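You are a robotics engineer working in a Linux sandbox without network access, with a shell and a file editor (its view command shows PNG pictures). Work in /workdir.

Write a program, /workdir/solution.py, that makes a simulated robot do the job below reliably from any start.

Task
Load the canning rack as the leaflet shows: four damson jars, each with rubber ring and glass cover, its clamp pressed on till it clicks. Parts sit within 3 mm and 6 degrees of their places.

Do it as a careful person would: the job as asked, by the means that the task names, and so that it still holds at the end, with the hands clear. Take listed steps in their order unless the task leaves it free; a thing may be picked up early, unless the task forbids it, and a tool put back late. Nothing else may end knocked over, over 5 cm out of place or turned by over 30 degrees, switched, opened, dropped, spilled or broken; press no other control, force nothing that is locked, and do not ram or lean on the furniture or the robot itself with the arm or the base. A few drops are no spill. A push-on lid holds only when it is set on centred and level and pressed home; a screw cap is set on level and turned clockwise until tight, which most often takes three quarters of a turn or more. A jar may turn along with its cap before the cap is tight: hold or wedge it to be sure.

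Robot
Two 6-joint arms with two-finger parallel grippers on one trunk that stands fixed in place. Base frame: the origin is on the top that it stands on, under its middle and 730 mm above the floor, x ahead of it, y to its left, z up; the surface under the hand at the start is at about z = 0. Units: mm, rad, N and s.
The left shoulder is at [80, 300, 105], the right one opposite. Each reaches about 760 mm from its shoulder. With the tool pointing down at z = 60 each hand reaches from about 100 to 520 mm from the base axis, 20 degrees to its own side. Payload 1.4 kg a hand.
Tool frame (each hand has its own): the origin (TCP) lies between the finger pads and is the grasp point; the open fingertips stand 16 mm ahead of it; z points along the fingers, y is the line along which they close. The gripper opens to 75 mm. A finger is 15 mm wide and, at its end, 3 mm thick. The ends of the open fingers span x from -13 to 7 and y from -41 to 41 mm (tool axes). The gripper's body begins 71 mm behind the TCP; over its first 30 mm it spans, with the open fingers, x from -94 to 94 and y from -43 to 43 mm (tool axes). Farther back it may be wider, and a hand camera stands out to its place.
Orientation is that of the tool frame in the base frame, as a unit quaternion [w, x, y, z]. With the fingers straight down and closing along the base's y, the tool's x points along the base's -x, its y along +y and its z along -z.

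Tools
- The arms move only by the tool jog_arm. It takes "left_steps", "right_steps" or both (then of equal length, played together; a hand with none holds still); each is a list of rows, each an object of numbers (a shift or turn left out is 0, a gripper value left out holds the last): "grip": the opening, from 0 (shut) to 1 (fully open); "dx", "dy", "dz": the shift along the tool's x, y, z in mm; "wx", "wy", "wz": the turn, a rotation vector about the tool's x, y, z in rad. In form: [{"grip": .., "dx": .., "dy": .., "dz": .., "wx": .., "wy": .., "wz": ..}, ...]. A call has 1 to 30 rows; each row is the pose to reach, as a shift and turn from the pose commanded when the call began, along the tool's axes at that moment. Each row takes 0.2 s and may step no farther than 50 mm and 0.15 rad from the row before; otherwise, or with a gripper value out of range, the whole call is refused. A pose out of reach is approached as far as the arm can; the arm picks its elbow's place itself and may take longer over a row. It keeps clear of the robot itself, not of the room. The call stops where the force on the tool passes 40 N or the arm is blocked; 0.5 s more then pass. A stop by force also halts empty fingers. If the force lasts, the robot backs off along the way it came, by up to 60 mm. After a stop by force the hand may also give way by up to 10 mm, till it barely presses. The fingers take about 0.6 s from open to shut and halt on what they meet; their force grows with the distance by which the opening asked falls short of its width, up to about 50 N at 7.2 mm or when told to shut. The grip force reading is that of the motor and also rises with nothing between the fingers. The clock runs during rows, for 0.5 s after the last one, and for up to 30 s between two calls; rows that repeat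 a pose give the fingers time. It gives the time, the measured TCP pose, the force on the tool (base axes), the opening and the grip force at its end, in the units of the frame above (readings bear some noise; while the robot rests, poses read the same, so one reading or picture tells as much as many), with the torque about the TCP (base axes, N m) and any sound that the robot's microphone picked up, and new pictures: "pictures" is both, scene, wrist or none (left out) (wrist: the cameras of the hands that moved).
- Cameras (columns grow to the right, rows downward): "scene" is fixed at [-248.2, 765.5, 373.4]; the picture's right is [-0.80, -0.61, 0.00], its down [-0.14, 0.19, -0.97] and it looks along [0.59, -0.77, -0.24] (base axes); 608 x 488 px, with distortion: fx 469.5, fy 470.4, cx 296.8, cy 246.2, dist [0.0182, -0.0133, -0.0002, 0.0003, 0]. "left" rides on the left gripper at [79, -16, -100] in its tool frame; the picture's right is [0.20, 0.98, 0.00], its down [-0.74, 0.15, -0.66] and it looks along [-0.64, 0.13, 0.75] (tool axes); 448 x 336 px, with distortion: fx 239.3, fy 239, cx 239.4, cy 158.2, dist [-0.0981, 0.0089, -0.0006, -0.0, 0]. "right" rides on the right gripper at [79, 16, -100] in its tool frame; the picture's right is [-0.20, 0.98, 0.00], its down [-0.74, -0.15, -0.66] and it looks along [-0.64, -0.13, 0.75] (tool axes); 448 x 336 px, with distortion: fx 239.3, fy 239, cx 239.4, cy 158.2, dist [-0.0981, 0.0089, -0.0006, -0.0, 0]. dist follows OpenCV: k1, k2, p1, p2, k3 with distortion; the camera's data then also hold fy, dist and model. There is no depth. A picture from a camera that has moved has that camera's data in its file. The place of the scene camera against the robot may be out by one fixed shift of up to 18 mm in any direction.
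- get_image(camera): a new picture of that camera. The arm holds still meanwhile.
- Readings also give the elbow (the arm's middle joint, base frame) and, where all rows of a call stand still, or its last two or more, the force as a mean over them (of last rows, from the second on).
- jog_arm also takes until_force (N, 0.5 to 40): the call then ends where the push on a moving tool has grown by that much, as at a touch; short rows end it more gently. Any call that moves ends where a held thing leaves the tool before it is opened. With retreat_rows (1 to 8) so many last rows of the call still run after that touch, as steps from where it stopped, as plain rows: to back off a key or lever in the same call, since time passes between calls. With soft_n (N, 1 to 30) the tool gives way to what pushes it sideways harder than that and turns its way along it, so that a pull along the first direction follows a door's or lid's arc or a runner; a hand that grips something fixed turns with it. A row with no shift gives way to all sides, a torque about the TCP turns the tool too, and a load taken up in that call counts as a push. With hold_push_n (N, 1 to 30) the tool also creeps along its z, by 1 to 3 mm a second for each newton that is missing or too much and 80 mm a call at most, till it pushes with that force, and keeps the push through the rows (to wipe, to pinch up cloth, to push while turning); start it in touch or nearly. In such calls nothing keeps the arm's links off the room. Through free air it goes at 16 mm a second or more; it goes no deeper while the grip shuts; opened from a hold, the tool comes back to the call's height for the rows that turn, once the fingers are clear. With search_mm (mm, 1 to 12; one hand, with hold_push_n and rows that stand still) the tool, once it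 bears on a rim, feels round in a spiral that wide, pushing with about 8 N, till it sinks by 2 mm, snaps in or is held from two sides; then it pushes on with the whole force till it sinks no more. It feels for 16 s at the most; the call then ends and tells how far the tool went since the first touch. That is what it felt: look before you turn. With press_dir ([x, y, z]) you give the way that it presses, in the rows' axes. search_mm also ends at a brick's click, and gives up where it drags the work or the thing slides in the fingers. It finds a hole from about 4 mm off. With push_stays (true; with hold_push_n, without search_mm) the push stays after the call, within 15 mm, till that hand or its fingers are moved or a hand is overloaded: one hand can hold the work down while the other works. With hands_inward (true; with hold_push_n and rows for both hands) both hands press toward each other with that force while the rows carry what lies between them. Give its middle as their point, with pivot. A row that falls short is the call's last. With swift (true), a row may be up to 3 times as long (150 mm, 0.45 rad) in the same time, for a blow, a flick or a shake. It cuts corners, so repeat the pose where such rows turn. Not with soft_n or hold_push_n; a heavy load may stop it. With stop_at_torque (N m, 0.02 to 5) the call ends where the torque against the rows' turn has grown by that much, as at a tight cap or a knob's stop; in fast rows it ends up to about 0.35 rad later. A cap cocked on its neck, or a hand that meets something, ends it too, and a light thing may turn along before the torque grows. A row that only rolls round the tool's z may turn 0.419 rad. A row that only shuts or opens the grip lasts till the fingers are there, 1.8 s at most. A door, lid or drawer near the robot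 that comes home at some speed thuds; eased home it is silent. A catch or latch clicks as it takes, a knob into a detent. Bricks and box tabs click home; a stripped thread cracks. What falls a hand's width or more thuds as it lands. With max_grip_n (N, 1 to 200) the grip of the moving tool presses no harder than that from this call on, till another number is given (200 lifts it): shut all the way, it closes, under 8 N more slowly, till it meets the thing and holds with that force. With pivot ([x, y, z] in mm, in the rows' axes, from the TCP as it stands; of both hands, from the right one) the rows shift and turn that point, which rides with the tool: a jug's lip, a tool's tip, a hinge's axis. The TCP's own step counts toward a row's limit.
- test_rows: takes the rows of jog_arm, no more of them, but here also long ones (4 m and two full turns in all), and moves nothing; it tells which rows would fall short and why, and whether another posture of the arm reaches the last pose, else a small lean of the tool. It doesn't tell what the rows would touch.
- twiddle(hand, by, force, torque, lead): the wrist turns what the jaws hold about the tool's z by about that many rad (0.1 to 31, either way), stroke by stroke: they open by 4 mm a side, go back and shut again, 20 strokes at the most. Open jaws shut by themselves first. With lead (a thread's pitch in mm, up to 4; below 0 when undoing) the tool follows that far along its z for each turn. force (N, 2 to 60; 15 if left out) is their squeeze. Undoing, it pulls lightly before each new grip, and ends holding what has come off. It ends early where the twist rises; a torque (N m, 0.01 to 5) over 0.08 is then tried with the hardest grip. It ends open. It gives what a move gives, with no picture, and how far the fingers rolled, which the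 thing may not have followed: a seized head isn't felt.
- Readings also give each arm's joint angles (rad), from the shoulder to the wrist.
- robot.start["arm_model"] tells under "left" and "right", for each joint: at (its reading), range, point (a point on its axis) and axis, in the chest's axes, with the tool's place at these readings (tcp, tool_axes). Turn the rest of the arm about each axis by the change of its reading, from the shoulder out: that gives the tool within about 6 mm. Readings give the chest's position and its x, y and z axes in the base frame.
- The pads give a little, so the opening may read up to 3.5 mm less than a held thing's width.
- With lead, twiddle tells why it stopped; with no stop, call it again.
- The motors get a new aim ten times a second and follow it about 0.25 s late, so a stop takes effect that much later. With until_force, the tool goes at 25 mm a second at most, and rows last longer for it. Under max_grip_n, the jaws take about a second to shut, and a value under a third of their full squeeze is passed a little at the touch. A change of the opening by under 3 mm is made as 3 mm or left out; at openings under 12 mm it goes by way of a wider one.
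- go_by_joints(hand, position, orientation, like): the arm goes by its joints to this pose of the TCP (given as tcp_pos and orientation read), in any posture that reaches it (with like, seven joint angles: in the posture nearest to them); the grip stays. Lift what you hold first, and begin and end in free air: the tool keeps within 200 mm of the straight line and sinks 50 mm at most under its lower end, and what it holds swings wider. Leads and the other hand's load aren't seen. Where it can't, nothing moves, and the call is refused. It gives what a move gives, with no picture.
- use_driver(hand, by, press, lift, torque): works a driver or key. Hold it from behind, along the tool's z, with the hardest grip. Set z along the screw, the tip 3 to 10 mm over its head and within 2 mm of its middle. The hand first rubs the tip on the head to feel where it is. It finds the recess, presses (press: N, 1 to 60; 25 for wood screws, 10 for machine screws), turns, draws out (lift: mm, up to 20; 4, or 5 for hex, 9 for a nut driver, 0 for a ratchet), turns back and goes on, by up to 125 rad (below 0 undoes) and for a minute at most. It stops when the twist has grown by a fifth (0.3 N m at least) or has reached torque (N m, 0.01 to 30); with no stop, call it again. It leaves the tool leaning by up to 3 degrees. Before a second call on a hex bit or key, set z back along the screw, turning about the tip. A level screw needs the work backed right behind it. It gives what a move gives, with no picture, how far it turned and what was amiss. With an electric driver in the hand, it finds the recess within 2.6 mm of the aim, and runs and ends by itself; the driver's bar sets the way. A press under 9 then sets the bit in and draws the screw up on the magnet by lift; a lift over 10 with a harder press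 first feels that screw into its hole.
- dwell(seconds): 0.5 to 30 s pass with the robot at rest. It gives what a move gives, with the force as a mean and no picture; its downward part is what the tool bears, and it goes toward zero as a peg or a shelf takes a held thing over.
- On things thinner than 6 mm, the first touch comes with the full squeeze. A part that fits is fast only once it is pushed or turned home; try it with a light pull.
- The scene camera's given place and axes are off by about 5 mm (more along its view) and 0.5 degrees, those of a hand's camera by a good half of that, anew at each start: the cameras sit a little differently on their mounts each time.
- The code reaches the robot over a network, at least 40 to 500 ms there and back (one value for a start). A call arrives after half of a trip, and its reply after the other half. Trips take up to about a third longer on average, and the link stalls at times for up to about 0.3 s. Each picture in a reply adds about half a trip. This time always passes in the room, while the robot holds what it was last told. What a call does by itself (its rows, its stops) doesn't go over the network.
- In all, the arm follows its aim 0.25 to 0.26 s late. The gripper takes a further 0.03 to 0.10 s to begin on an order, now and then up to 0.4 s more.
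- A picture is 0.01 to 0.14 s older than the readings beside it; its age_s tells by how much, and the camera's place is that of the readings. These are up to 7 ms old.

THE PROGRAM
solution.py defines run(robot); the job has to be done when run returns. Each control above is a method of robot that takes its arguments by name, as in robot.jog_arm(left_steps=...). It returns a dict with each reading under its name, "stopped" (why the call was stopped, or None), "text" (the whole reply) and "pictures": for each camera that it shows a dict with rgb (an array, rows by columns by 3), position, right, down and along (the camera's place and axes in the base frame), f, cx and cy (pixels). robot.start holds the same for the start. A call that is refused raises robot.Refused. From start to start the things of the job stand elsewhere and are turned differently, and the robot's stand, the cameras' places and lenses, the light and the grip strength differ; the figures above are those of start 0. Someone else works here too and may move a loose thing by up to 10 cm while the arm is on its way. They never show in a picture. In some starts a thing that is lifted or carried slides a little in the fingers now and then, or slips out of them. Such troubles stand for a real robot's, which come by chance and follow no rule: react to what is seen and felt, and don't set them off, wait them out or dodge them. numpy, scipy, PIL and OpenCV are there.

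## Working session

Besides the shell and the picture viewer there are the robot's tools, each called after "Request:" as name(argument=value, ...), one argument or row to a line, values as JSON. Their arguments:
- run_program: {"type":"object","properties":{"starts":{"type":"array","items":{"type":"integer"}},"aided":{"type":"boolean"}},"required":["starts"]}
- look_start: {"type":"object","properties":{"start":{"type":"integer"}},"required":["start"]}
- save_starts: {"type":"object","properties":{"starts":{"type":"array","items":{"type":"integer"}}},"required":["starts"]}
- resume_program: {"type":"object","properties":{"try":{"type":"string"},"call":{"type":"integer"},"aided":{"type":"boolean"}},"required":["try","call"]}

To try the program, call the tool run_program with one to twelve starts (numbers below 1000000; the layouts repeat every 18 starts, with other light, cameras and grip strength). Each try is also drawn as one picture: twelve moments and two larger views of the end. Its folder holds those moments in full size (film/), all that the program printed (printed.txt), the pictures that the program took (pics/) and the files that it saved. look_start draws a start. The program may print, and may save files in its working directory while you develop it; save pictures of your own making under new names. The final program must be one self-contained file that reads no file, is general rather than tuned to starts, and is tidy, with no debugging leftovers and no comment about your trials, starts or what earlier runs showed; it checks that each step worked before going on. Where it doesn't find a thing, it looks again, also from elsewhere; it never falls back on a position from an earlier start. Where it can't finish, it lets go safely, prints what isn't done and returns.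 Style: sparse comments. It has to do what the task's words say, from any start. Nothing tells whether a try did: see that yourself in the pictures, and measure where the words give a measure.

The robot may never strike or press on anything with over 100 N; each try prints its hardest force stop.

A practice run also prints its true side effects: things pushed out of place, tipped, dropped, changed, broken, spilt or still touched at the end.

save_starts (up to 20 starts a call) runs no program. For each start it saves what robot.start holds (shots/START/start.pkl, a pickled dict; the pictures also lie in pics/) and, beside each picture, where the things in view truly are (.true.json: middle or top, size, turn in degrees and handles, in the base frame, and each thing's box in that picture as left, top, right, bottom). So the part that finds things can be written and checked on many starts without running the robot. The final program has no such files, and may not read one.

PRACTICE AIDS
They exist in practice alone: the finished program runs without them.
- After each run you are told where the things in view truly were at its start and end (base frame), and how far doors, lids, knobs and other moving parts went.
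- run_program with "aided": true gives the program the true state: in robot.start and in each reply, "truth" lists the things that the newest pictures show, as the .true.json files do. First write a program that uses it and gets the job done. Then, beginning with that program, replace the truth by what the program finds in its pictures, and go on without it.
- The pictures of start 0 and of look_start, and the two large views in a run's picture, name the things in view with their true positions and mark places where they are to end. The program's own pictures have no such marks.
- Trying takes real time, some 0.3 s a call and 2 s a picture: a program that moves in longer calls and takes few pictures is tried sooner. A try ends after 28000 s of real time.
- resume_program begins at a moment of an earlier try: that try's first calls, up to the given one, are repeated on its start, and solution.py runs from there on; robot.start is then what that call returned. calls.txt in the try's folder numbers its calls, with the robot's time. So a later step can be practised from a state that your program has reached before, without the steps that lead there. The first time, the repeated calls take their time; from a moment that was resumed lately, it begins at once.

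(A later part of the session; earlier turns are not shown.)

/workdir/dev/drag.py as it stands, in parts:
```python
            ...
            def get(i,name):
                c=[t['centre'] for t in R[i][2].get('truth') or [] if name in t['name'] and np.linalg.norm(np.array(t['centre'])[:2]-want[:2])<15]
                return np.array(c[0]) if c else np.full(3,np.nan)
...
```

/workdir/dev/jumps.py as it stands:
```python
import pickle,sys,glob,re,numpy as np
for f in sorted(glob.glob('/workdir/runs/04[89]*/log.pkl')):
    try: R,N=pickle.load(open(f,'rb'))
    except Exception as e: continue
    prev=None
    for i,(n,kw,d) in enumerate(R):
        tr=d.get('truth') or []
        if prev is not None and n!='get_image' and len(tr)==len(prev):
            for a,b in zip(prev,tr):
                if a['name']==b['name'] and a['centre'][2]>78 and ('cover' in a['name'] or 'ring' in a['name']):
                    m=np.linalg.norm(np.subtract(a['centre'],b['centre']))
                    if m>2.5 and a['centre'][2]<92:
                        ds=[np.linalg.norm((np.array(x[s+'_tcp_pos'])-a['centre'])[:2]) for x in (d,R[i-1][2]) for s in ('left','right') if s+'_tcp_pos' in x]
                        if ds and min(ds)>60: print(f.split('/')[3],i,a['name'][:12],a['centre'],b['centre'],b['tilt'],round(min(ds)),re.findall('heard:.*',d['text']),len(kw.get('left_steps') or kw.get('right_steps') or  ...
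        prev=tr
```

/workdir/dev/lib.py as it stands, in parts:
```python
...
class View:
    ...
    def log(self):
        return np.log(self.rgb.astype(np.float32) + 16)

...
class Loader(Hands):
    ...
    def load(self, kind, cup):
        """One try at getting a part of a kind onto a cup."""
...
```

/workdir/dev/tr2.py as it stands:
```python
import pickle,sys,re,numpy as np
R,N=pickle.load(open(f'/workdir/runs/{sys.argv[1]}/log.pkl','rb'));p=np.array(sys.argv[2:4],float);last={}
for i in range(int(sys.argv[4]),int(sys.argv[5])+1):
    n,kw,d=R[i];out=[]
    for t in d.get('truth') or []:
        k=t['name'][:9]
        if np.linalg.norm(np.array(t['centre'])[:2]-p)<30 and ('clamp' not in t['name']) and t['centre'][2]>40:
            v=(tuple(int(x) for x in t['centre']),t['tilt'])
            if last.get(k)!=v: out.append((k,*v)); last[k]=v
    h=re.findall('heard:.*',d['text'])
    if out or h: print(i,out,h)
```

Request:
run_program(
  starts=[154,155,156,157,158,159,164,165,166,167,168,171],
  aided=true,
)

```text
start 154: the program ran to its end; ended at 2338 s after 1205 calls; force stops 0; side effects: none; picture: runs/049_start154/film.png
truly, at the start (base frame, mm): damson jar middle [180.0, 73.0, 40.0], turned -118.0 degrees; rubber sealing ring middle [292.0, -390.0, 27.0], turned -90.0 degrees; glass jar cover middle [292.0, 195.0, 29.0], turned -90.0 degrees; damson jar middle [292.0, 95.0, 47.0], turned -93.0 degrees; rubber sealing ring middle [292.0, -485.0, 27.0], turned -90.0 degrees; glass jar cover middle [392.0, 195.0, 29.0], turned -90.0 degrees; damson jar middle [443.0, 337.0, 28.0], turned 1.0 degrees; rubber sealing ring middle [392.0, -390.0, 27.0], turned -90.0 degrees; glass jar cover middle [492.0, 95.0, 29.0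], turned -90.0 degrees; damson jar middle [401.0, 18.0, 47.0], turned -13.0 degrees; rubber sealing ring middle [392.0, -485.0, 27.0], turned -90.0 degrees; glass jar cover middle [492.0, -5.0, 29.0], turned -90.0 degrees; spring clamp middle [232.0, -444.0, 19.0], turned -87.0 degrees; spring clamp middle [497.0, -655.0, 19.0], turned -117.0 degrees; spring clamp middle [472.0, -514.0, 19.0], turned 119.0 degrees; spring clamp middle [480.0, -382.0, 19.0], turned 135.0 degrees
truly, at the end (base frame, mm): damson jar middle [430.0, -253.0, 53.0], turned 137.0 degrees; rubber sealing ring middle [430.0, -253.0, 83.0], turned 117.0 degrees; glass jar cover middle [429.0, -253.0, 90.0], turned -150.0 degrees; damson jar middle [429.0, -147.0, 53.0], turned -138.0 degrees; rubber sealing ring middle [429.0, -147.0, 83.0], turned 55.0 degrees; glass jar cover middle [324.0, -149.0, 90.0], turned -136.0 degrees; damson jar middle [324.0, -252.0, 53.0], turned -78.0 degrees; rubber sealing ring middle [325.0, -148.0, 83.0], turned -130.0 degrees; glass jar cover middle [323.0, -251.0, 90.0], turned -151.0 degrees; damson jar middle [325.0, -148.0, 53.0], turned -30.0 degrees; rubber sealing ring middle [324.0, -251.0, 83.0], turned -135.0 degrees; glass jar cover middle [429.0, -147.0, 90.0], turned -105.0 degrees; spring clamp middle [429.0, -147.0, 88.0], turned 90.0 degrees; spring clamp middle [324.0, -252.0, 88.0], turned 91.0 degrees; spring clamp middle [325.0, -148.0, 88.0], turned 89.0 degrees; spring clamp middle [430.0, -253.0, 88.0], turned 89.0 degrees

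start 155: the program ran to its end; ended at 2430 s after 1131 calls; force stops 0; side effects: none; picture: runs/049_start155/film.png
truly, at the start (base frame, mm): damson jar middle [177.0, 58.0, 35.0], turned 30.0 degrees; rubber sealing ring middle [292.0, -390.0, 27.0], turned -90.0 degrees; glass jar cover middle [292.0, 195.0, 29.0], turned -90.0 degrees; damson jar middle [184.0, 154.0, 40.0], turned 105.0 degrees; rubber sealing ring middle [292.0, -485.0, 27.0], turned -90.0 degrees; glass jar cover middle [392.0, 195.0, 29.0], turned -90.0 degrees; damson jar middle [392.0, -5.0, 47.0], turned -81.0 degrees; rubber sealing ring middle [392.0, -390.0, 27.0], turned -90.0 degrees; glass jar cover middle [492.0, 95.0, 29.0], turned -90.0 degrees; damson jar middle [392.0, 95.0, 47.0], turned -69.0 degrees; rubber sealing ring middle [392.0, -485.0, 27.0], turned -90.0 degrees; glass jar cover middle [492.0, -5.0, 29.0], turned -90.0 degrees; spring clamp middle [192.0, -350.0, 15.0], turned -152.0 degrees; spring clamp middle [496.0, -445.0, 19.0], turned -111.0 degrees; spring clamp middle [432.0, -586.0, 19.0], turned -38.0 degrees; spring clamp middle [542.0, -635.0, 19.0], turned -14.0 degrees
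truly, at the end (base frame, mm): damson jar middle [430.0, -251.0, 53.0], turned -44.0 degrees; rubber sealing ring middle [430.0, -251.0, 83.0], turned 56.0 degrees; glass jar cover middle [431.0, -251.0, 90.0], turned -134.0 degrees; damson jar middle [325.0, -251.0, 53.0], turned -29.0 degrees; rubber sealing ring middle [429.0, -147.0, 83.0], turned 69.0 degrees; glass jar cover middle [323.0, -252.0, 90.0], turned -166.0 degrees; damson jar middle [429.0, -148.0, 53.0], turned -111.0 degrees; rubber sealing ring middle [325.0, -150.0, 83.0], turned -145.0 degrees; glass jar cover middle [325.0, -149.0, 90.0], turned -75.0 degrees; damson jar middle [325.0, -149.0, 53.0], turned -101.0 degrees; rubber sealing ring middle [325.0, -251.0, 83.0], turned -140.0 degrees; glass jar cover middle [430.0, -148.0, 90.0], turned -121.0 degrees; spring clamp middle [325.0, -251.0, 88.0], turned 91.0 degrees; spring clamp middle [429.0, -148.0, 88.0], turned -90.0 degrees; spring clamp middle [430.0, -251.0, 88.0], turned 90.0 degrees; spring clamp middle [325.0, -149.0, 88.0], turned 90.0 degrees

start 156: the program ran to its end; ended at 2915 s after 1480 calls; force stops 0; side effects: none; picture: runs/049_start156/film.png
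truly, at the start (base frame, mm): damson jar middle [143.0, 449.0, 28.0], turned -92.0 degrees; rubber sealing ring middle [292.0, -140.0, 27.0], turned -90.0 degrees; glass jar cover middle [292.0, 445.0, 29.0], turned -90.0 degrees; damson jar middle [144.0, 70.0, 28.0], turned -90.0 degrees; rubber sealing ring middle [292.0, -235.0, 27.0], turned -90.0 degrees; glass jar cover middle [392.0, 445.0, 29.0], turned -90.0 degrees; damson jar middle [473.0, 489.0, 47.0], turned -160.0 degrees; rubber sealing ring middle [392.0, -140.0, 27.0], turned -90.0 degrees; glass jar cover middle [492.0, 345.0, 29.0], turned -90.0 degrees; damson jar middle [408.0, 339.0, 47.0], turned -33.0 degrees; rubber sealing ring middle [392.0, -235.0, 27.0], turned -90.0 degrees; glass jar cover middle [492.0, 245.0, 29.0], turned -90.0 degrees; spring clamp middle [208.0, -253.0, 18.0], turned -167.0 degrees; spring clamp middle [544.0, -357.0, 19.0], turned -24.0 degrees; spring clamp middle [461.0, -326.0, 19.0], turned -101.0 degrees; spring clamp middle [476.0, -145.0, 19.0], turned -24.0 degrees
truly, at the end (base frame, mm): damson jar middle [324.0, -3.0, 53.0], turned 95.0 degrees; rubber sealing ring middle [430.0, 103.0, 83.0], turned 28.0 degrees; glass jar cover middle [325.0, 101.0, 90.0], turned -135.0 degrees; damson jar middle [325.0, 102.0, 53.0], turned 41.0 degrees; rubber sealing ring middle [428.0, -2.0, 83.0], turned 0.0 degrees; glass jar cover middle [429.0, 103.0, 90.0], turned -153.0 degrees; damson jar middle [428.0, -2.0, 53.0], turned 139.0 degrees; rubber sealing ring middle [324.0, -3.0, 83.0], turned 1.0 degrees; glass jar cover middle [323.0, -3.0, 90.0], turned -132.0 degrees; damson jar middle [429.0, 103.0, 53.0], turned -81.0 degrees; rubber sealing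 ring middle [324.0, 102.0, 83.0], turned 17.0 degrees; glass jar cover middle [429.0, -3.0, 90.0], turned -136.0 degrees; spring clamp middle [324.0, -3.0, 88.0], turned 91.0 degrees; spring clamp middle [325.0, 102.0, 88.0], turned 90.0 degrees; spring clamp middle [428.0, -2.0, 88.0], turned 90.0 degrees; spring clamp middle [429.0, 103.0, 88.0], turned 90.0 degrees
A try at the jar for cup 3 failed: the hand met something.
A try at the clamp for cup 1 failed: the clamp did not snap on.

start 157: the program ran to its end; ended at 4486 s after 2302 calls; force stops 0; side effects: none; picture: runs/049_start157/film.png
truly, at the start (base frame, mm): damson jar middle [166.0, 66.0, 35.0], turned -38.0 degrees; rubber sealing ring middle [292.0, -240.0, 27.0], turned -90.0 degrees; glass jar cover middle [292.0, 345.0, 29.0], turned -90.0 degrees; damson jar middle [252.0, 258.0, 47.0], turned 44.0 degrees; rubber sealing ring middle [292.0, -335.0, 27.0], turned -90.0 degrees; glass jar cover middle [392.0, 345.0, 29.0], turned -90.0 degrees; damson jar middle [378.0, 158.0, 47.0], turned 70.0 degrees; rubber sealing ring middle [392.0, -240.0, 27.0], turned -90.0 degrees; glass jar cover middle [492.0, 245.0, 29.0], turned -90.0 degrees; damson jar middle [483.0, 377.0, 47.0], turned -148.0 degrees; rubber sealing ring middle [392.0, -335.0, 27.0], turned -90.0 degrees; glass jar cover middle [492.0, 145.0, 29.0], turned -90.0 degrees; spring clamp middle [194.0, -174.0, 16.0], turned 22.0 degrees; spring clamp middle [488.0, -321.0, 19.0], turned 172.0 degrees; spring clamp middle [531.0, -248.0, 19.0], turned 124.0 degrees; spring clamp middle [390.0, -505.0, 19.0], turned 95.0 degrees
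truly, at the end (base frame, mm): damson jar middle [430.0, -102.0, 53.0], turned -77.0 degrees; rubber sealing ring middle [430.0, -102.0, 83.0], turned 7.0 degrees; glass jar cover middle [363.0, -50.0, 24.0], turned -146.0 degrees; damson jar middle [326.0, 3.0, 53.0], turned 12.0 degrees; rubber sealing ring middle [431.0, 2.0, 83.0], turned -1.0 degrees; glass jar cover middle [323.0, -102.0, 90.0], turned -165.0 degrees; damson jar middle [324.0, -103.0, 53.0], turned 39.0 degrees; rubber sealing ring middle [324.0, -103.0, 83.0], turned 72.0 degrees; glass jar cover middle [430.0, 2.0, 90.0], turned -139.0 degrees; damson jar middle [430.0, 2.0, 53.0], turned 151.0 degrees; rubber sealing ring middle [326.0, 3.0, 83.0], turned -102.0 degrees; glass jar cover middle [431.0, -102.0, 90.0], turned -120.0 degrees; spring clamp middle [193.0, -174.0, 16.0], turned 22.0 degrees; spring clamp middle [430.0, -102.0, 88.0], turned 90.0 degrees; spring clamp middle [324.0, -103.0, 88.0], turned 91.0 degrees; spring clamp middle [430.0, 2.0, 88.0], turned 90.0 degrees
A try at the jar for cup 3 failed: the jar is not there.
A try at the clamp for cup 3 failed: the cover is not in its place.
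A try at the cover for cup 3 failed: the cover went missing.
A try at the cover for cup 3 failed: the cover went missing.
A try at the cover for cup 3 failed: no way to take the cover there.
A try at the cover for cup 3 failed: the cover went missing.
A try at the cover for cup 3 failed: the cover went missing.
A try at the cover for cup 3 failed: no cover was found.
A try at the cover for cup 3 failed: no cover was found.
A try at the cover for cup 3 failed: no way to take the cover there.
A try at the cover for cup 3 failed: the cover went missing.
Not done: cup 3 lacks its cover, clamp.

start 158: the program ran to its end; ended at 2982 s after 1346 calls; force stops 0; side effects: none; picture: runs/049_start158/film.png
truly, at the start (base frame, mm): damson jar middle [148.0, 444.0, 28.0], turned 82.0 degrees; rubber sealing ring middle [292.0, -140.0, 27.0], turned -90.0 degrees; glass jar cover middle [292.0, 445.0, 29.0], turned -90.0 degrees; damson jar middle [147.0, 241.0, 28.0], turned 84.0 degrees; rubber sealing ring middle [292.0, -235.0, 27.0], turned -90.0 degrees; glass jar cover middle [392.0, 445.0, 29.0], turned -90.0 degrees; damson jar middle [473.0, 500.0, 47.0], turned 2.0 degrees; rubber sealing ring middle [392.0, -140.0, 27.0], turned -90.0 degrees; glass jar cover middle [492.0, 345.0, 29.0], turned -90.0 degrees; damson jar middle [404.0, 361.0, 47.0], turned 22.0 degrees; rubber sealing ring middle [392.0, -235.0, 27.0], turned -90.0 degrees; glass jar cover middle [492.0, 245.0, 29.0], turned -90.0 degrees; spring clamp middle [192.0, -239.0, 14.0], turned 110.0 degrees; spring clamp middle [374.0, -420.0, 15.0], turned 2.0 degrees; spring clamp middle [501.0, -337.0, 19.0], turned -156.0 degrees; spring clamp middle [461.0,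 -199.0, 19.0], turned 120.0 degrees
truly, at the end (base frame, mm): damson jar middle [325.0, -1.0, 53.0], turned -159.0 degrees; rubber sealing ring middle [428.0, 103.0, 83.0], turned -46.0 degrees; glass jar cover middle [326.0, 103.0, 90.0], turned -171.0 degrees; damson jar middle [325.0, 103.0, 53.0], turned -127.0 degrees; rubber sealing ring middle [428.0, -3.0, 83.0], turned 21.0 degrees; glass jar cover middle [427.0, 103.0, 90.0], turned -135.0 degrees; damson jar middle [428.0, 103.0, 53.0], turned -60.0 degrees; rubber sealing ring middle [325.0, -1.0, 83.0], turned -24.0 degrees; glass jar cover middle [430.0, -3.0, 90.0], turned -118.0 degrees; damson jar middle [429.0, -3.0, 53.0], turned -37.0 degrees; rubber sealing ring middle [325.0, 103.0, 83.0], turned 39.0 degrees; glass jar cover middle [325.0, -1.0, 90.0], turned -135.0 degrees; spring clamp middle [325.0, -1.0, 88.0], turned 90.0 degrees; spring clamp middle [428.0, 103.0, 88.0], turned 91.0 degrees; spring clamp middle [325.0, 103.0, 88.0], turned 90.0 degrees; spring clamp middle [429.0, -3.0, 88.0], turned 91.0 degrees
A try at the jar for cup 3 failed: the hand met something.

start 159: the program ran to its end; ended at 3506 s after 1638 calls; force stops 0; side effects: none; picture: runs/049_start159/film.png
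truly, at the start (base frame, mm): damson jar middle [215.0, 196.0, 47.0], turned 101.0 degrees; rubber sealing ring middle [292.0, -190.0, 27.0], turned -90.0 degrees; glass jar cover middle [292.0, 395.0, 29.0], turned -90.0 degrees; damson jar middle [185.0, 101.0, 40.0], turned 97.0 degrees; rubber sealing ring middle [292.0, -285.0, 27.0], turned -90.0 degrees; glass jar cover middle [392.0, 395.0, 29.0], turned -90.0 degrees; damson jar middle [377.0, 206.0, 47.0], turned -4.0 degrees; rubber sealing ring middle [392.0, -190.0, 27.0], turned -90.0 degrees; glass jar cover middle [492.0, 295.0, 29.0], turned -90.0 degrees; damson jar middle [392.0, 295.0, 47.0], turned -69.0 degrees; rubber sealing ring middle [392.0, -285.0, 27.0], turned -90.0 degrees; glass jar cover middle [492.0, 195.0, 29.0], turned -90.0 degrees; spring clamp middle [549.0, -389.0, 17.0], turned 16.0 degrees; spring clamp middle [463.0, -253.0, 19.0], turned -107.0 degrees; spring clamp middle [355.0, -401.0, 19.0], turned 155.0 degrees; canning leaflet middle [649.0, 340.0, 133.0], turned -90.0 degrees
truly, at the end (base frame, mm): damson jar middle [325.0, -52.0, 53.0], turned 77.0 degrees; rubber sealing ring middle [326.0, 53.0, 83.0], turned 18.0 degrees; glass jar cover middle [327.0, 53.0, 90.0], turned -180.0 degrees; damson jar middle [428.0, -53.0, 53.0], turned 8.0 degrees; rubber sealing ring middle [325.0, -52.0, 83.0], turned -118.0 degrees; glass jar cover middle [325.0, -52.0, 90.0], turned -165.0 degrees; damson jar middle [429.0, 53.0, 53.0], turned -19.0 degrees; rubber sealing ring middle [429.0, -53.0, 83.0], turned -8.0 degrees; glass jar cover middle [427.0, -53.0, 90.0], turned -136.0 degrees; damson jar middle [325.0, 53.0, 53.0], turned -114.0 degrees; rubber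 sealing ring middle [429.0, 52.0, 83.0], turned -15.0 degrees; glass jar cover middle [428.0, 53.0, 90.0], turned -107.0 degrees; spring clamp middle [325.0, -52.0, 88.0], turned 90.0 degrees; spring clamp middle [325.0, 53.0, 88.0], turned 90.0 degrees; spring clamp middle [428.0, -53.0, 88.0], turned 91.0 degrees
A try at the jar for cup 4 failed: the jar went missing.
A try at the clamp for cup 1 failed: the clamp went missing.
A try at the clamp for cup 3 failed: the arm was stopped on its way.

start 164: the program ran to its end; ended at 2391 s after 1161 calls; force stops 0; side effects: none; picture: runs/049_start164/film.png
truly, at the start (base frame, mm): damson jar middle [147.0, 124.0, 28.0], turned 91.0 degrees; rubber sealing ring middle [292.0, -190.0, 27.0], turned -90.0 degrees; glass jar cover middle [292.0, 395.0, 29.0], turned -90.0 degrees; rubber sealing ring middle [292.0, -285.0, 27.0], turned -90.0 degrees; glass jar cover middle [392.0, 395.0, 29.0], turned -90.0 degrees; damson jar middle [392.0, 195.0, 47.0], turned -81.0 degrees; rubber sealing ring middle [392.0, -190.0, 27.0], turned -90.0 degrees; glass jar cover middle [492.0, 295.0, 29.0], turned -90.0 degrees; damson jar middle [369.0, 305.0, 47.0], turned -69.0 degrees; rubber sealing ring middle [392.0, -285.0, 27.0], turned -90.0 degrees; glass jar cover middle [492.0, 195.0, 29.0], turned -90.0 degrees; spring clamp middle [237.0, -346.0, 19.0], turned 150.0 degrees; spring clamp middle [491.0, -453.0, 19.0], turned 135.0 degrees; spring clamp middle [503.0, -146.0, 19.0], turned -173.0 degrees; spring clamp middle [516.0, -299.0, 19.0], turned -179.0 degrees; canning leaflet middle [651.0, 355.0, 133.0], turned -90.0 degrees
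truly, at the end (base frame, mm): damson jar middle [326.0, -52.0, 53.0], turned -132.0 degrees; rubber sealing ring middle [428.0, 53.0, 83.0], turned 21.0 degrees; glass jar cover middle [326.0, 53.0, 90.0], turned 178.0 degrees; damson jar middle [326.0, 52.0, 53.0], turned 173.0 degrees; rubber sealing ring middle [326.0, 53.0, 83.0], turned -72.0 degrees; glass jar cover middle [325.0, -52.0, 90.0], turned -164.0 degrees; damson jar middle [428.0, 53.0, 53.0], turned -95.0 degrees; rubber sealing ring middle [325.0, -52.0, 83.0], turned 82.0 degrees; glass jar cover middle [427.0, 52.0, 90.0], turned -121.0 degrees; damson jar middle [430.0, -51.0, 53.0], turned -114.0 degrees; rubber sealing ring middle [430.0, -51.0, 83.0], turned -8.0 degrees; glass jar cover middle [431.0, -51.0, 90.0], turned -120.0 degrees; spring clamp middle [428.0, 53.0, 88.0], turned 89.0 degrees; spring clamp middle [430.0, -51.0, 88.0], turned 91.0 degrees; spring clamp middle [326.0, -52.0, 88.0], turned 90.0 degrees; spring clamp middle [326.0, 52.0, 88.0], turned 90.0 degrees
A try at the jar for cup 4 failed: the hand met something.

start 165: the program ran to its end; ended at 2795 s after 1455 calls; force stops 0; side effects: none; picture: runs/049_start165/film.png
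truly, at the start (base frame, mm): rubber sealing ring middle [292.0, -90.0, 27.0], turned -90.0 degrees; glass jar cover middle [292.0, 495.0, 29.0], turned -90.0 degrees; damson jar middle [143.0, 382.0, 28.0], turned 94.0 degrees; rubber sealing ring middle [292.0, -185.0, 27.0], turned -90.0 degrees; glass jar cover middle [392.0, 495.0, 29.0], turned -90.0 degrees; damson jar middle [392.0, 295.0, 47.0], turned -81.0 degrees; rubber sealing ring middle [392.0, -90.0, 27.0], turned -90.0 degrees; glass jar cover middle [492.0, 395.0, 29.0], turned -90.0 degrees; damson jar middle [413.0, 410.0, 47.0], turned 86.0 degrees; rubber sealing ring middle [392.0, -185.0, 27.0], turned -90.0 degrees; glass jar cover middle [492.0, 295.0, 29.0], turned -90.0 degrees; spring clamp middle [205.0, -376.0, 17.0], turned 10.0 degrees; spring clamp middle [517.0, -250.0, 19.0], turned 117.0 degrees; spring clamp middle [570.0, -82.0, 17.0], turned 112.0 degrees; spring clamp middle [535.0, 42.0, 19.0], turned 146.0 degrees; canning rack middle [377.0, 100.0, 34.0], turned -90.0 degrees
truly, at the end (base frame, mm): damson jar middle [325.0, 48.0, 53.0], turned 93.0 degrees; rubber sealing ring middle [428.0, 47.0, 83.0], turned -3.0 degrees; glass jar cover middle [326.0, 151.0, 90.0], turned -121.0 degrees; damson jar middle [326.0, 151.0, 53.0], turned -104.0 degrees; rubber sealing ring middle [428.0, 152.0, 83.0], turned -1.0 degrees; glass jar cover middle [428.0, 152.0, 90.0], turned -137.0 degrees; damson jar middle [428.0, 48.0, 53.0], turned -111.0 degrees; rubber sealing ring middle [326.0, 48.0, 83.0], turned -46.0 degrees; glass jar cover middle [428.0, 47.0, 90.0], turned -142.0 degrees; damson jar middle [428.0, 152.0, 53.0], turned 57.0 degrees; rubber sealing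 ring middle [326.0, 151.0, 83.0], turned 34.0 degrees; glass jar cover middle [326.0, 47.0, 90.0], turned -121.0 degrees; spring clamp middle [428.0, 48.0, 88.0], turned 90.0 degrees; spring clamp middle [326.0, 151.0, 88.0], turned 90.0 degrees; spring clamp middle [325.0, 48.0, 88.0], turned -89.0 degrees; spring clamp middle [428.0, 152.0, 88.0], turned 90.0 degrees
A try at the clamp for cup 3 failed: the clamp lies awkwardly in the hand.

start 166: the program ran to its end; ended at 2445 s after 1101 calls; force stops 0; side effects: none; picture: runs/049_start166/film.png
truly, at the start (base frame, mm): damson jar middle [180.0, -7.0, 35.0], turned -149.0 degrees; rubber sealing ring middle [292.0, -190.0, 27.0], turned -90.0 degrees; glass jar cover middle [292.0, 395.0, 29.0], turned -90.0 degrees; damson jar middle [257.0, 281.0, 47.0], turned 175.0 degrees; rubber sealing ring middle [292.0, -285.0, 27.0], turned -90.0 degrees; glass jar cover middle [392.0, 395.0, 29.0], turned -90.0 degrees; damson jar middle [392.0, 195.0, 47.0], turned -81.0 degrees; rubber sealing ring middle [392.0, -190.0, 27.0], turned -90.0 degrees; glass jar cover middle [492.0, 295.0, 29.0], turned -90.0 degrees; damson jar middle [392.0, 295.0, 47.0], turned -69.0 degrees; rubber sealing ring middle [392.0, -285.0, 27.0], turned -90.0 degrees; glass jar cover middle [492.0, 195.0, 29.0], turned -90.0 degrees; spring clamp middle [163.0, -159.0, 7.0], turned -85.0 degrees; spring clamp middle [366.0, -432.0, 19.0], turned 76.0 degrees; spring clamp middle [446.0, -416.0, 19.0], turned -12.0 degrees; spring clamp middle [485.0, -362.0, 19.0], turned -151.0 degrees
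truly, at the end (base frame, mm): damson jar middle [428.0, -52.0, 53.0], turned -179.0 degrees; rubber sealing ring middle [428.0, -52.0, 83.0], turned -10.0 degrees; glass jar cover middle [326.0, 51.0, 90.0], turned -172.0 degrees; damson jar middle [326.0, 51.0, 53.0], turned 98.0 degrees; rubber sealing ring middle [430.0, 53.0, 83.0], turned -84.0 degrees; glass jar cover middle [324.0, -51.0, 90.0], turned -165.0 degrees; damson jar middle [430.0, 52.0, 53.0], turned -95.0 degrees; rubber sealing ring middle [324.0, -52.0, 83.0], turned -8.0 degrees; glass jar cover middle [429.0, 53.0, 90.0], turned -120.0 degrees; damson jar middle [324.0, -52.0, 53.0], turned -114.0 degrees; rubber sealing ring middle [326.0, 51.0, 83.0], turned 28.0 degrees; glass jar cover middle [428.0, -52.0, 90.0], turned -119.0 degrees; spring clamp middle [430.0, 52.0, 88.0], turned 90.0 degrees; spring clamp middle [428.0, -52.0, 88.0], turned 91.0 degrees; spring clamp middle [324.0, -52.0, 88.0], turned 91.0 degrees; spring clamp middle [326.0, 51.0, 88.0], turned 91.0 degrees

start 167: the program ran to its end; ended at 3067 s after 1280 calls; force stops 0; side effects: none; picture: runs/049_start167/film.png
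truly, at the start (base frame, mm): damson jar middle [215.0, 193.0, 47.0], turned 147.0 degrees; rubber sealing ring middle [292.0, -190.0, 27.0], turned -90.0 degrees; glass jar cover middle [292.0, 395.0, 29.0], turned -90.0 degrees; damson jar middle [143.0, 69.0, 28.0], turned 93.0 degrees; rubber sealing ring middle [292.0, -285.0, 27.0], turned -90.0 degrees; glass jar cover middle [392.0, 395.0, 29.0], turned -90.0 degrees; damson jar middle [402.0, 248.0, 47.0], turned -127.0 degrees; rubber sealing ring middle [392.0, -190.0, 27.0], turned -90.0 degrees; glass jar cover middle [492.0, 295.0, 29.0], turned -90.0 degrees; damson jar middle [363.0, 490.0, 40.0], turned -8.0 degrees; rubber sealing ring middle [392.0, -285.0, 27.0], turned -90.0 degrees; glass jar cover middle [492.0, 195.0, 29.0], turned -90.0 degrees; spring clamp middle [177.0, -371.0, 7.0], turned 7.0 degrees; spring clamp middle [403.0, -397.0, 19.0], turned -70.0 degrees; spring clamp middle [544.0, -253.0, 19.0], turned 123.0 degrees; spring clamp middle [474.0, -334.0, 19.0], turned -165.0 degrees
truly, at the end (base frame, mm): damson jar middle [325.0, 52.0, 53.0], turned 99.0 degrees; rubber sealing ring middle [430.0, 52.0, 83.0], turned 1.0 degrees; glass jar cover middle [431.0, -51.0, 90.0], turned 164.0 degrees; damson jar middle [326.0, -53.0, 53.0], turned -84.0 degrees; rubber sealing ring middle [325.0, 52.0, 83.0], turned 5.0 degrees; glass jar cover middle [326.0, -54.0, 90.0], turned -152.0 degrees; damson jar middle [430.0, 52.0, 53.0], turned -141.0 degrees; rubber sealing ring middle [326.0, -53.0, 83.0], turned -44.0 degrees; glass jar cover middle [431.0, 51.0, 90.0], turned -135.0 degrees; damson jar middle [430.0, -52.0, 53.0], turned -114.0 degrees; rubber sealing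 ring middle [430.0, -51.0, 83.0], turned -17.0 degrees; glass jar cover middle [324.0, 52.0, 90.0], turned -92.0 degrees; spring clamp middle [326.0, -53.0, 88.0], turned 90.0 degrees; spring clamp middle [430.0, 52.0, 88.0], turned 90.0 degrees; spring clamp middle [325.0, 52.0, 88.0], turned 90.0 degrees; spring clamp middle [430.0, -52.0, 88.0], turned 90.0 degrees

start 168: the program ran to its end; ended at 2541 s after 1283 calls; force stops 0; side effects: none; picture: runs/049_start168/film.png
truly, at the start (base frame, mm): damson jar middle [140.0, -45.0, 28.0], turned 170.0 degrees; rubber sealing ring middle [292.0, -290.0, 27.0], turned -90.0 degrees; glass jar cover middle [292.0, 295.0, 29.0], turned -90.0 degrees; damson jar middle [180.0, 195.0, 39.0], turned 97.0 degrees; rubber sealing ring middle [292.0, -385.0, 27.0], turned -90.0 degrees; glass jar cover middle [392.0, 295.0, 29.0], turned -90.0 degrees; damson jar middle [392.0, 95.0, 47.0], turned -81.0 degrees; rubber sealing ring middle [392.0, -290.0, 27.0], turned -90.0 degrees; glass jar cover middle [492.0, 195.0, 29.0], turned -90.0 degrees; damson jar middle [407.0, 186.0, 47.0], turned -49.0 degrees; rubber sealing ring middle [392.0, -385.0, 27.0], turned -90.0 degrees; glass jar cover middle [492.0, 95.0, 29.0], turned -90.0 degrees; spring clamp middle [166.0, -359.0, 7.0], turned 66.0 degrees; spring clamp middle [493.0, -289.0, 19.0], turned -127.0 degrees; spring clamp middle [520.0, -466.0, 19.0], turned -108.0 degrees; spring clamp middle [529.0, -391.0, 19.0], turned -61.0 degrees
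truly, at the end (base frame, mm): damson jar middle [326.0, -48.0, 53.0], turned -63.0 degrees; rubber sealing ring middle [429.0, -152.0, 83.0], turned -26.0 degrees; glass jar cover middle [326.0, -48.0, 90.0], turned 163.0 degrees; damson jar middle [324.0, -151.0, 53.0], turned 10.0 degrees; rubber sealing ring middle [428.0, -48.0, 83.0], turned -5.0 degrees; glass jar cover middle [323.0, -151.0, 90.0], turned -150.0 degrees; damson jar middle [428.0, -49.0, 53.0], turned -99.0 degrees; rubber sealing ring middle [326.0, -49.0, 83.0], turned -44.0 degrees; glass jar cover middle [429.0, -151.0, 90.0], turned -119.0 degrees; damson jar middle [430.0, -152.0, 53.0], turned -97.0 degrees; rubber sealing ring middle [324.0, -151.0, 83.0], turned -104.0 degrees; glass jar cover middle [428.0, -49.0, 90.0], turned -166.0 degrees; spring clamp middle [324.0, -151.0, 88.0], turned 89.0 degrees; spring clamp middle [428.0, -49.0, 88.0], turned 89.0 degrees; spring clamp middle [326.0, -48.0, 88.0], turned 91.0 degrees; spring clamp middle [430.0, -152.0, 88.0], turned 89.0 degrees
A try at the jar for cup 1 failed: the jar went missing.

start 171: the program ran to its end; ended at 2640 s after 1288 calls; force stops 0; side effects: none; picture: runs/049_start171/film.png
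truly, at the start (base frame, mm): damson jar middle [151.0, 275.0, 28.0], turned -91.0 degrees; rubber sealing ring middle [292.0, -390.0, 27.0], turned -90.0 degrees; glass jar cover middle [292.0, 195.0, 29.0], turned -90.0 degrees; damson jar middle [145.0, 128.0, 28.0], turned -88.0 degrees; rubber sealing ring middle [292.0, -485.0, 27.0], turned -90.0 degrees; glass jar cover middle [392.0, 195.0, 29.0], turned -90.0 degrees; damson jar middle [375.0, -13.0, 47.0], turned -165.0 degrees; rubber sealing ring middle [392.0, -390.0, 27.0], turned -90.0 degrees; glass jar cover middle [492.0, 95.0, 29.0], turned -90.0 degrees; damson jar middle [392.0, 95.0, 47.0], turned -69.0 degrees; rubber sealing ring middle [392.0, -485.0, 27.0], turned -90.0 degrees; glass jar cover middle [492.0, -5.0, 29.0], turned -90.0 degrees; spring clamp middle [176.0, -604.0, 7.0], turned -88.0 degrees; spring clamp middle [332.0, -595.0, 29.0], turned -90.0 degrees; spring clamp middle [460.0, -569.0, 19.0], turned 100.0 degrees; spring clamp middle [535.0, -566.0, 19.0], turned 166.0 degrees
truly, at the end (base frame, mm): damson jar middle [326.0, -148.0, 53.0], turned 124.0 degrees; rubber sealing ring middle [431.0, -251.0, 83.0], turned 110.0 degrees; glass jar cover middle [431.0, -251.0, 90.0], turned -150.0 degrees; damson jar middle [325.0, -251.0, 53.0], turned 120.0 degrees; rubber sealing ring middle [429.0, -149.0, 83.0], turned 33.0 degrees; glass jar cover middle [324.0, -251.0, 90.0], turned -165.0 degrees; damson jar middle [429.0, -149.0, 53.0], turned 164.0 degrees; rubber sealing ring middle [325.0, -148.0, 83.0], turned -150.0 degrees; glass jar cover middle [326.0, -148.0, 90.0], turned -120.0 degrees; damson jar middle [430.0, -251.0, 53.0], turned -114.0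 degrees; rubber sealing ring middle [324.0, -251.0, 83.0], turned -120.0 degrees; glass jar cover middle [430.0, -149.0, 90.0], turned -106.0 degrees; spring clamp middle [430.0, -251.0, 88.0], turned 91.0 degrees; spring clamp middle [429.0, -149.0, 88.0], turned -90.0 degrees; spring clamp middle [326.0, -148.0, 88.0], turned -90.0 degrees; spring clamp middle [325.0, -251.0, 88.0], turned 90.0 degrees
A try at the jar for cup 3 failed: the hand met something.
A try at the jar for cup 4 failed: the hand met something.
A try at the clamp for cup 3 failed: the clamp is not there.
```

```bash
cd /workdir
cp -r src dev/src_v7; sed -i "s#runs/0\[2-4\]\*#runs/04[89]*#" dev/jumps.py; python3 dev/jumps.py | cut -c1-170; python3 dev/drag.py 049 | cut -c1-150; python3 - <<'E'
import pickle,re,numpy as np
for s in (159,):
    R,N=pickle.load(open(f'/workdir/runs/049_start{s}/log.pkl','rb'))
    print(s,[(i,re.findall('heard:.*',d['text'])) for i,(n,k,d) in enumerate(R) if 'heard' in d['text']])
    for i in range(len(R)-1,0,-1):
        c=[t['centre'] for t in R[i][2].get('truth') or [] if 'clamp' in t['name'] and t['centre'][0]>400 and t['centre'][1]>30]
        if c: print(i,len(R),c);break
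E
python3 dev/tr2.py 049_start157 326 3 700 1200 | cut -c1-170 | tail -12
```

```text
048_start149 1452 glass jar co [326.0, -53.0, 90.0] [328.0, -55.0, 94.0] 0 199 [] 3
049_start157 775 glass jar co [326.0, 3.0, 90.0] [356.0, -52.0, 32.0] 161 509 [] 2
near 23 cover [-0.13  0.13] jar [-0.04  0.09] clamp-cover before [ 0.04  0.04 10.09] [1.12 0.86 4.33] clamp move [-0.17 -0.04 -7.61]
far 25 cover [0.04 0.04] jar [-0.04  0.  ] clamp-cover before [-0.48  0.28  8.8 ] [1.36 0.66 3.76] clamp move [-0.08 -0.12 -6.28]
159 [(1278, ['heard: snap']), (1369, ['heard: snap']), (1508, ['heard: snap']), (1578, ['heard: snap'])]
1638 1639 [[429.0, 53.0, 88.0]]
700 [('glass jar', (326, 3, 90), 0), ('damson ja', (325, 2, 53), 0), ('rubber se', (326, 3, 83), 0)] []
775 [('damson ja', (326, 3, 53), 0)] []
860 [] ['heard: snap']
973 [] ['heard: snap']
```

```bash
cd /workdir && python3 dev/final_build.py && wc solution.py && cp solution.py dev/final_v3.py
```

```text
unused class attr Clamp _
unused attr __dict__ 1001
undefined set() lines 2343
  2342  13518 108448 solution.py
```

```bash
cd /workdir && sed -n 1,140p solution.py && grep -n "#" solution.py | head -80
```

```text
"""Loads the canning rack: four jars, then their rings, covers and clamps."""
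import re
from collections import Counter
from contextlib import contextmanager, suppress
from copy import copy
from functools import lru_cache
from itertools import combinations, product

import cv2
import numpy as np
from scipy import ndimage
from scipy.optimize import least_squares, linear_sum_assignment
from scipy.spatial.transform import Rotation

UP = np.array([0., 0., 1.])
DOWN = np.diag([-1., 1., -1.])


class Trouble(Exception):
    """A step did not work out."""


class Missing(Trouble):
    """A part is not where it was thought to be."""


class Moved(Trouble):
    """A part was found, but lies too differently for the plan."""


# ---------------------------------------------------------------- geometry

def norm(v):
    return np.sqrt(np.einsum('...i,...i', v, v))


def unit(v):
    v = np.asarray(v, float)
    return v / np.maximum(norm(v), 1e-9)[..., None]


def turn(vec):
    vec = np.asarray(vec, float)
    return Rotation.from_rotvec(vec.reshape(-1, 3)).as_matrix().reshape(vec.shape + (3,))


def turn_vec(R):
    return Rotation.from_matrix(R.reshape(-1, 3, 3)).as_rotvec().reshape(R.shape[:-1])


def about(axis, angle):
    angle = np.asarray(angle, float)
    i, j = (axis + 1) % 3, (axis + 2) % 3
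    R = np.zeros(angle.shape + (3, 3))
    R[..., axis, axis] = 1
    R[..., i, i] = R[..., j, j] = np.cos(angle)
    R[..., j, i] = np.sin(angle)
    R[..., i, j] = -R[..., j, i]
    return R


def frame(p=(0, 0, 0), R=np.eye(3)):
    p, R = np.asarray(p, float), np.asarray(R, float)
    T = np.zeros(np.broadcast_shapes(p.shape[:-1], R.shape[:-2]) + (4, 4))
    T[..., :3, :3], T[..., :3, 3], T[..., 3, 3] = R, p, 1
    return T


def pos(T):
    return T[..., :3, 3]


def rot(T):
    return T[..., :3, :3]


def inv(T):
    R = rot(T).swapaxes(-1, -2)
    return frame(-(R @ pos(T)[..., None])[..., 0], R)


def apply(T, points):
    """Points (n, 3) carried by one frame or a stack of frames."""
    return np.asarray(points, float) @ rot(T).swapaxes(-1, -2) + pos(T)[..., None, :]


def shifted(T, by):
    return frame(pos(T) + by, rot(T))


def blend(A, B, u):
    u = np.asarray(u, float)[..., None]
    return frame(pos(A) + u * (pos(B) - pos(A)), turn(u * turn_vec(rot(B) @ rot(A).T)) @ rot(A))


def angle_between(a, b):
    return np.degrees(np.arccos(np.clip(np.sum(unit(a) * unit(b), -1), -1, 1)))


def aligning(a, b):
    """The smallest rotation that takes direction a to direction b."""
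    return turn(unit(np.cross(a, b)) * np.radians(angle_between(a, b))[..., None])


def wrap(angle, period=2 * np.pi):
    return (angle + period / 2) % period - period / 2


def circle(radius, z=0., n=48):
    t = np.arange(n) * 2 * np.pi / n
    return np.c_[radius * np.cos(t), radius * np.sin(t), np.full(n, float(z))]


def tool_axes(yaw, pitch=0., roll=0.):
    """Fingers leaning by pitch towards the heading yaw, then rolled (degrees)."""
    return about(2, np.radians(yaw)) @ about(1, -np.radians(pitch)) @ DOWN @ about(2, np.radians(roll))


# -------------------------------------------------------------- kinematics
# Six right-handed joint angles, all zero with the upper arm up and the tool down.

UPPER_ARM = np.array([0., 0., 264.])
FOREARM = np.array([245., 0., 60.])
WRIST = np.array([0., 0., -74.])
HAND = np.array([-44., 0., -166.3])
JOINT_LOW = np.array([-2.45, -1.45, -1.48, -3.0, -1.46, -2.0])
JOINT_HIGH = np.array([2.45, 1.95, 1.42, -.075, 1.46, 2.0])


def links(base, a):
    """Places of shoulder, elbow, wrist pitch joint and wrist centre, and the tool's frame."""
    R = rot(base) @ about(2, a[..., 0])
    shoulder = pos(base) + 20 * R[..., 0]
    elbow = shoulder + R @ about(1, a[..., 1]) @ UPPER_ARM
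    pitch = elbow + R @ about(1, a[..., 1] + a[..., 2]) @ FOREARM
    R = R @ about(1, a[..., 1] + a[..., 2] + a[..., 3])
    centre = pitch + R @ WRIST
    ahead = R[..., 0]
    R = R @ about(0, a[..., 4]) @ about(2, a[..., 5])
    return shoulder, elbow, pitch, centre, ahead, frame(centre + R @ HAND, R @ DOWN)
31:# ---------------------------------------------------------------- geometry
119:# -------------------------------------------------------------- kinematics
120:# Six right-handed joint angles, all zero with the upper arm up and the tool down.
199:# ------------------------------------------------------------------- an arm
463:# ----------------------------------------------------------------- pictures
465:# Finger points: (tool x, distance outwards from the pad, tool z).
559:# An outline is an array of rows: point, tangent and the colour step expected on crossing it
560:# from the tangent's right to its left in the picture (zero for a step of any kind).
682:# ----------------------------------------------------------------- the rack
683:# Its frame lies on the plate's middle with the handles along y.
826:    misses(x)  # leaves the arms with the fitted errors
830:# ------------------------------------------------------------ keeping clear
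965:# ---------------------------------------------------------------- the parts
966:# Round parts have their frame under their middle, a clamp under the middle of its back.
1242:# ---------------------------------------------------------------- the bench
1418:# ------------------------------------------------------------ finding things
1596:# ----------------------------------------------------------------- planning
1664:            # Fingers that pinch its back would bear on the cover.
1700:# ------------------------------------------------------- taking and placing
1953:# ------------------------------------------------------------------ the job
```

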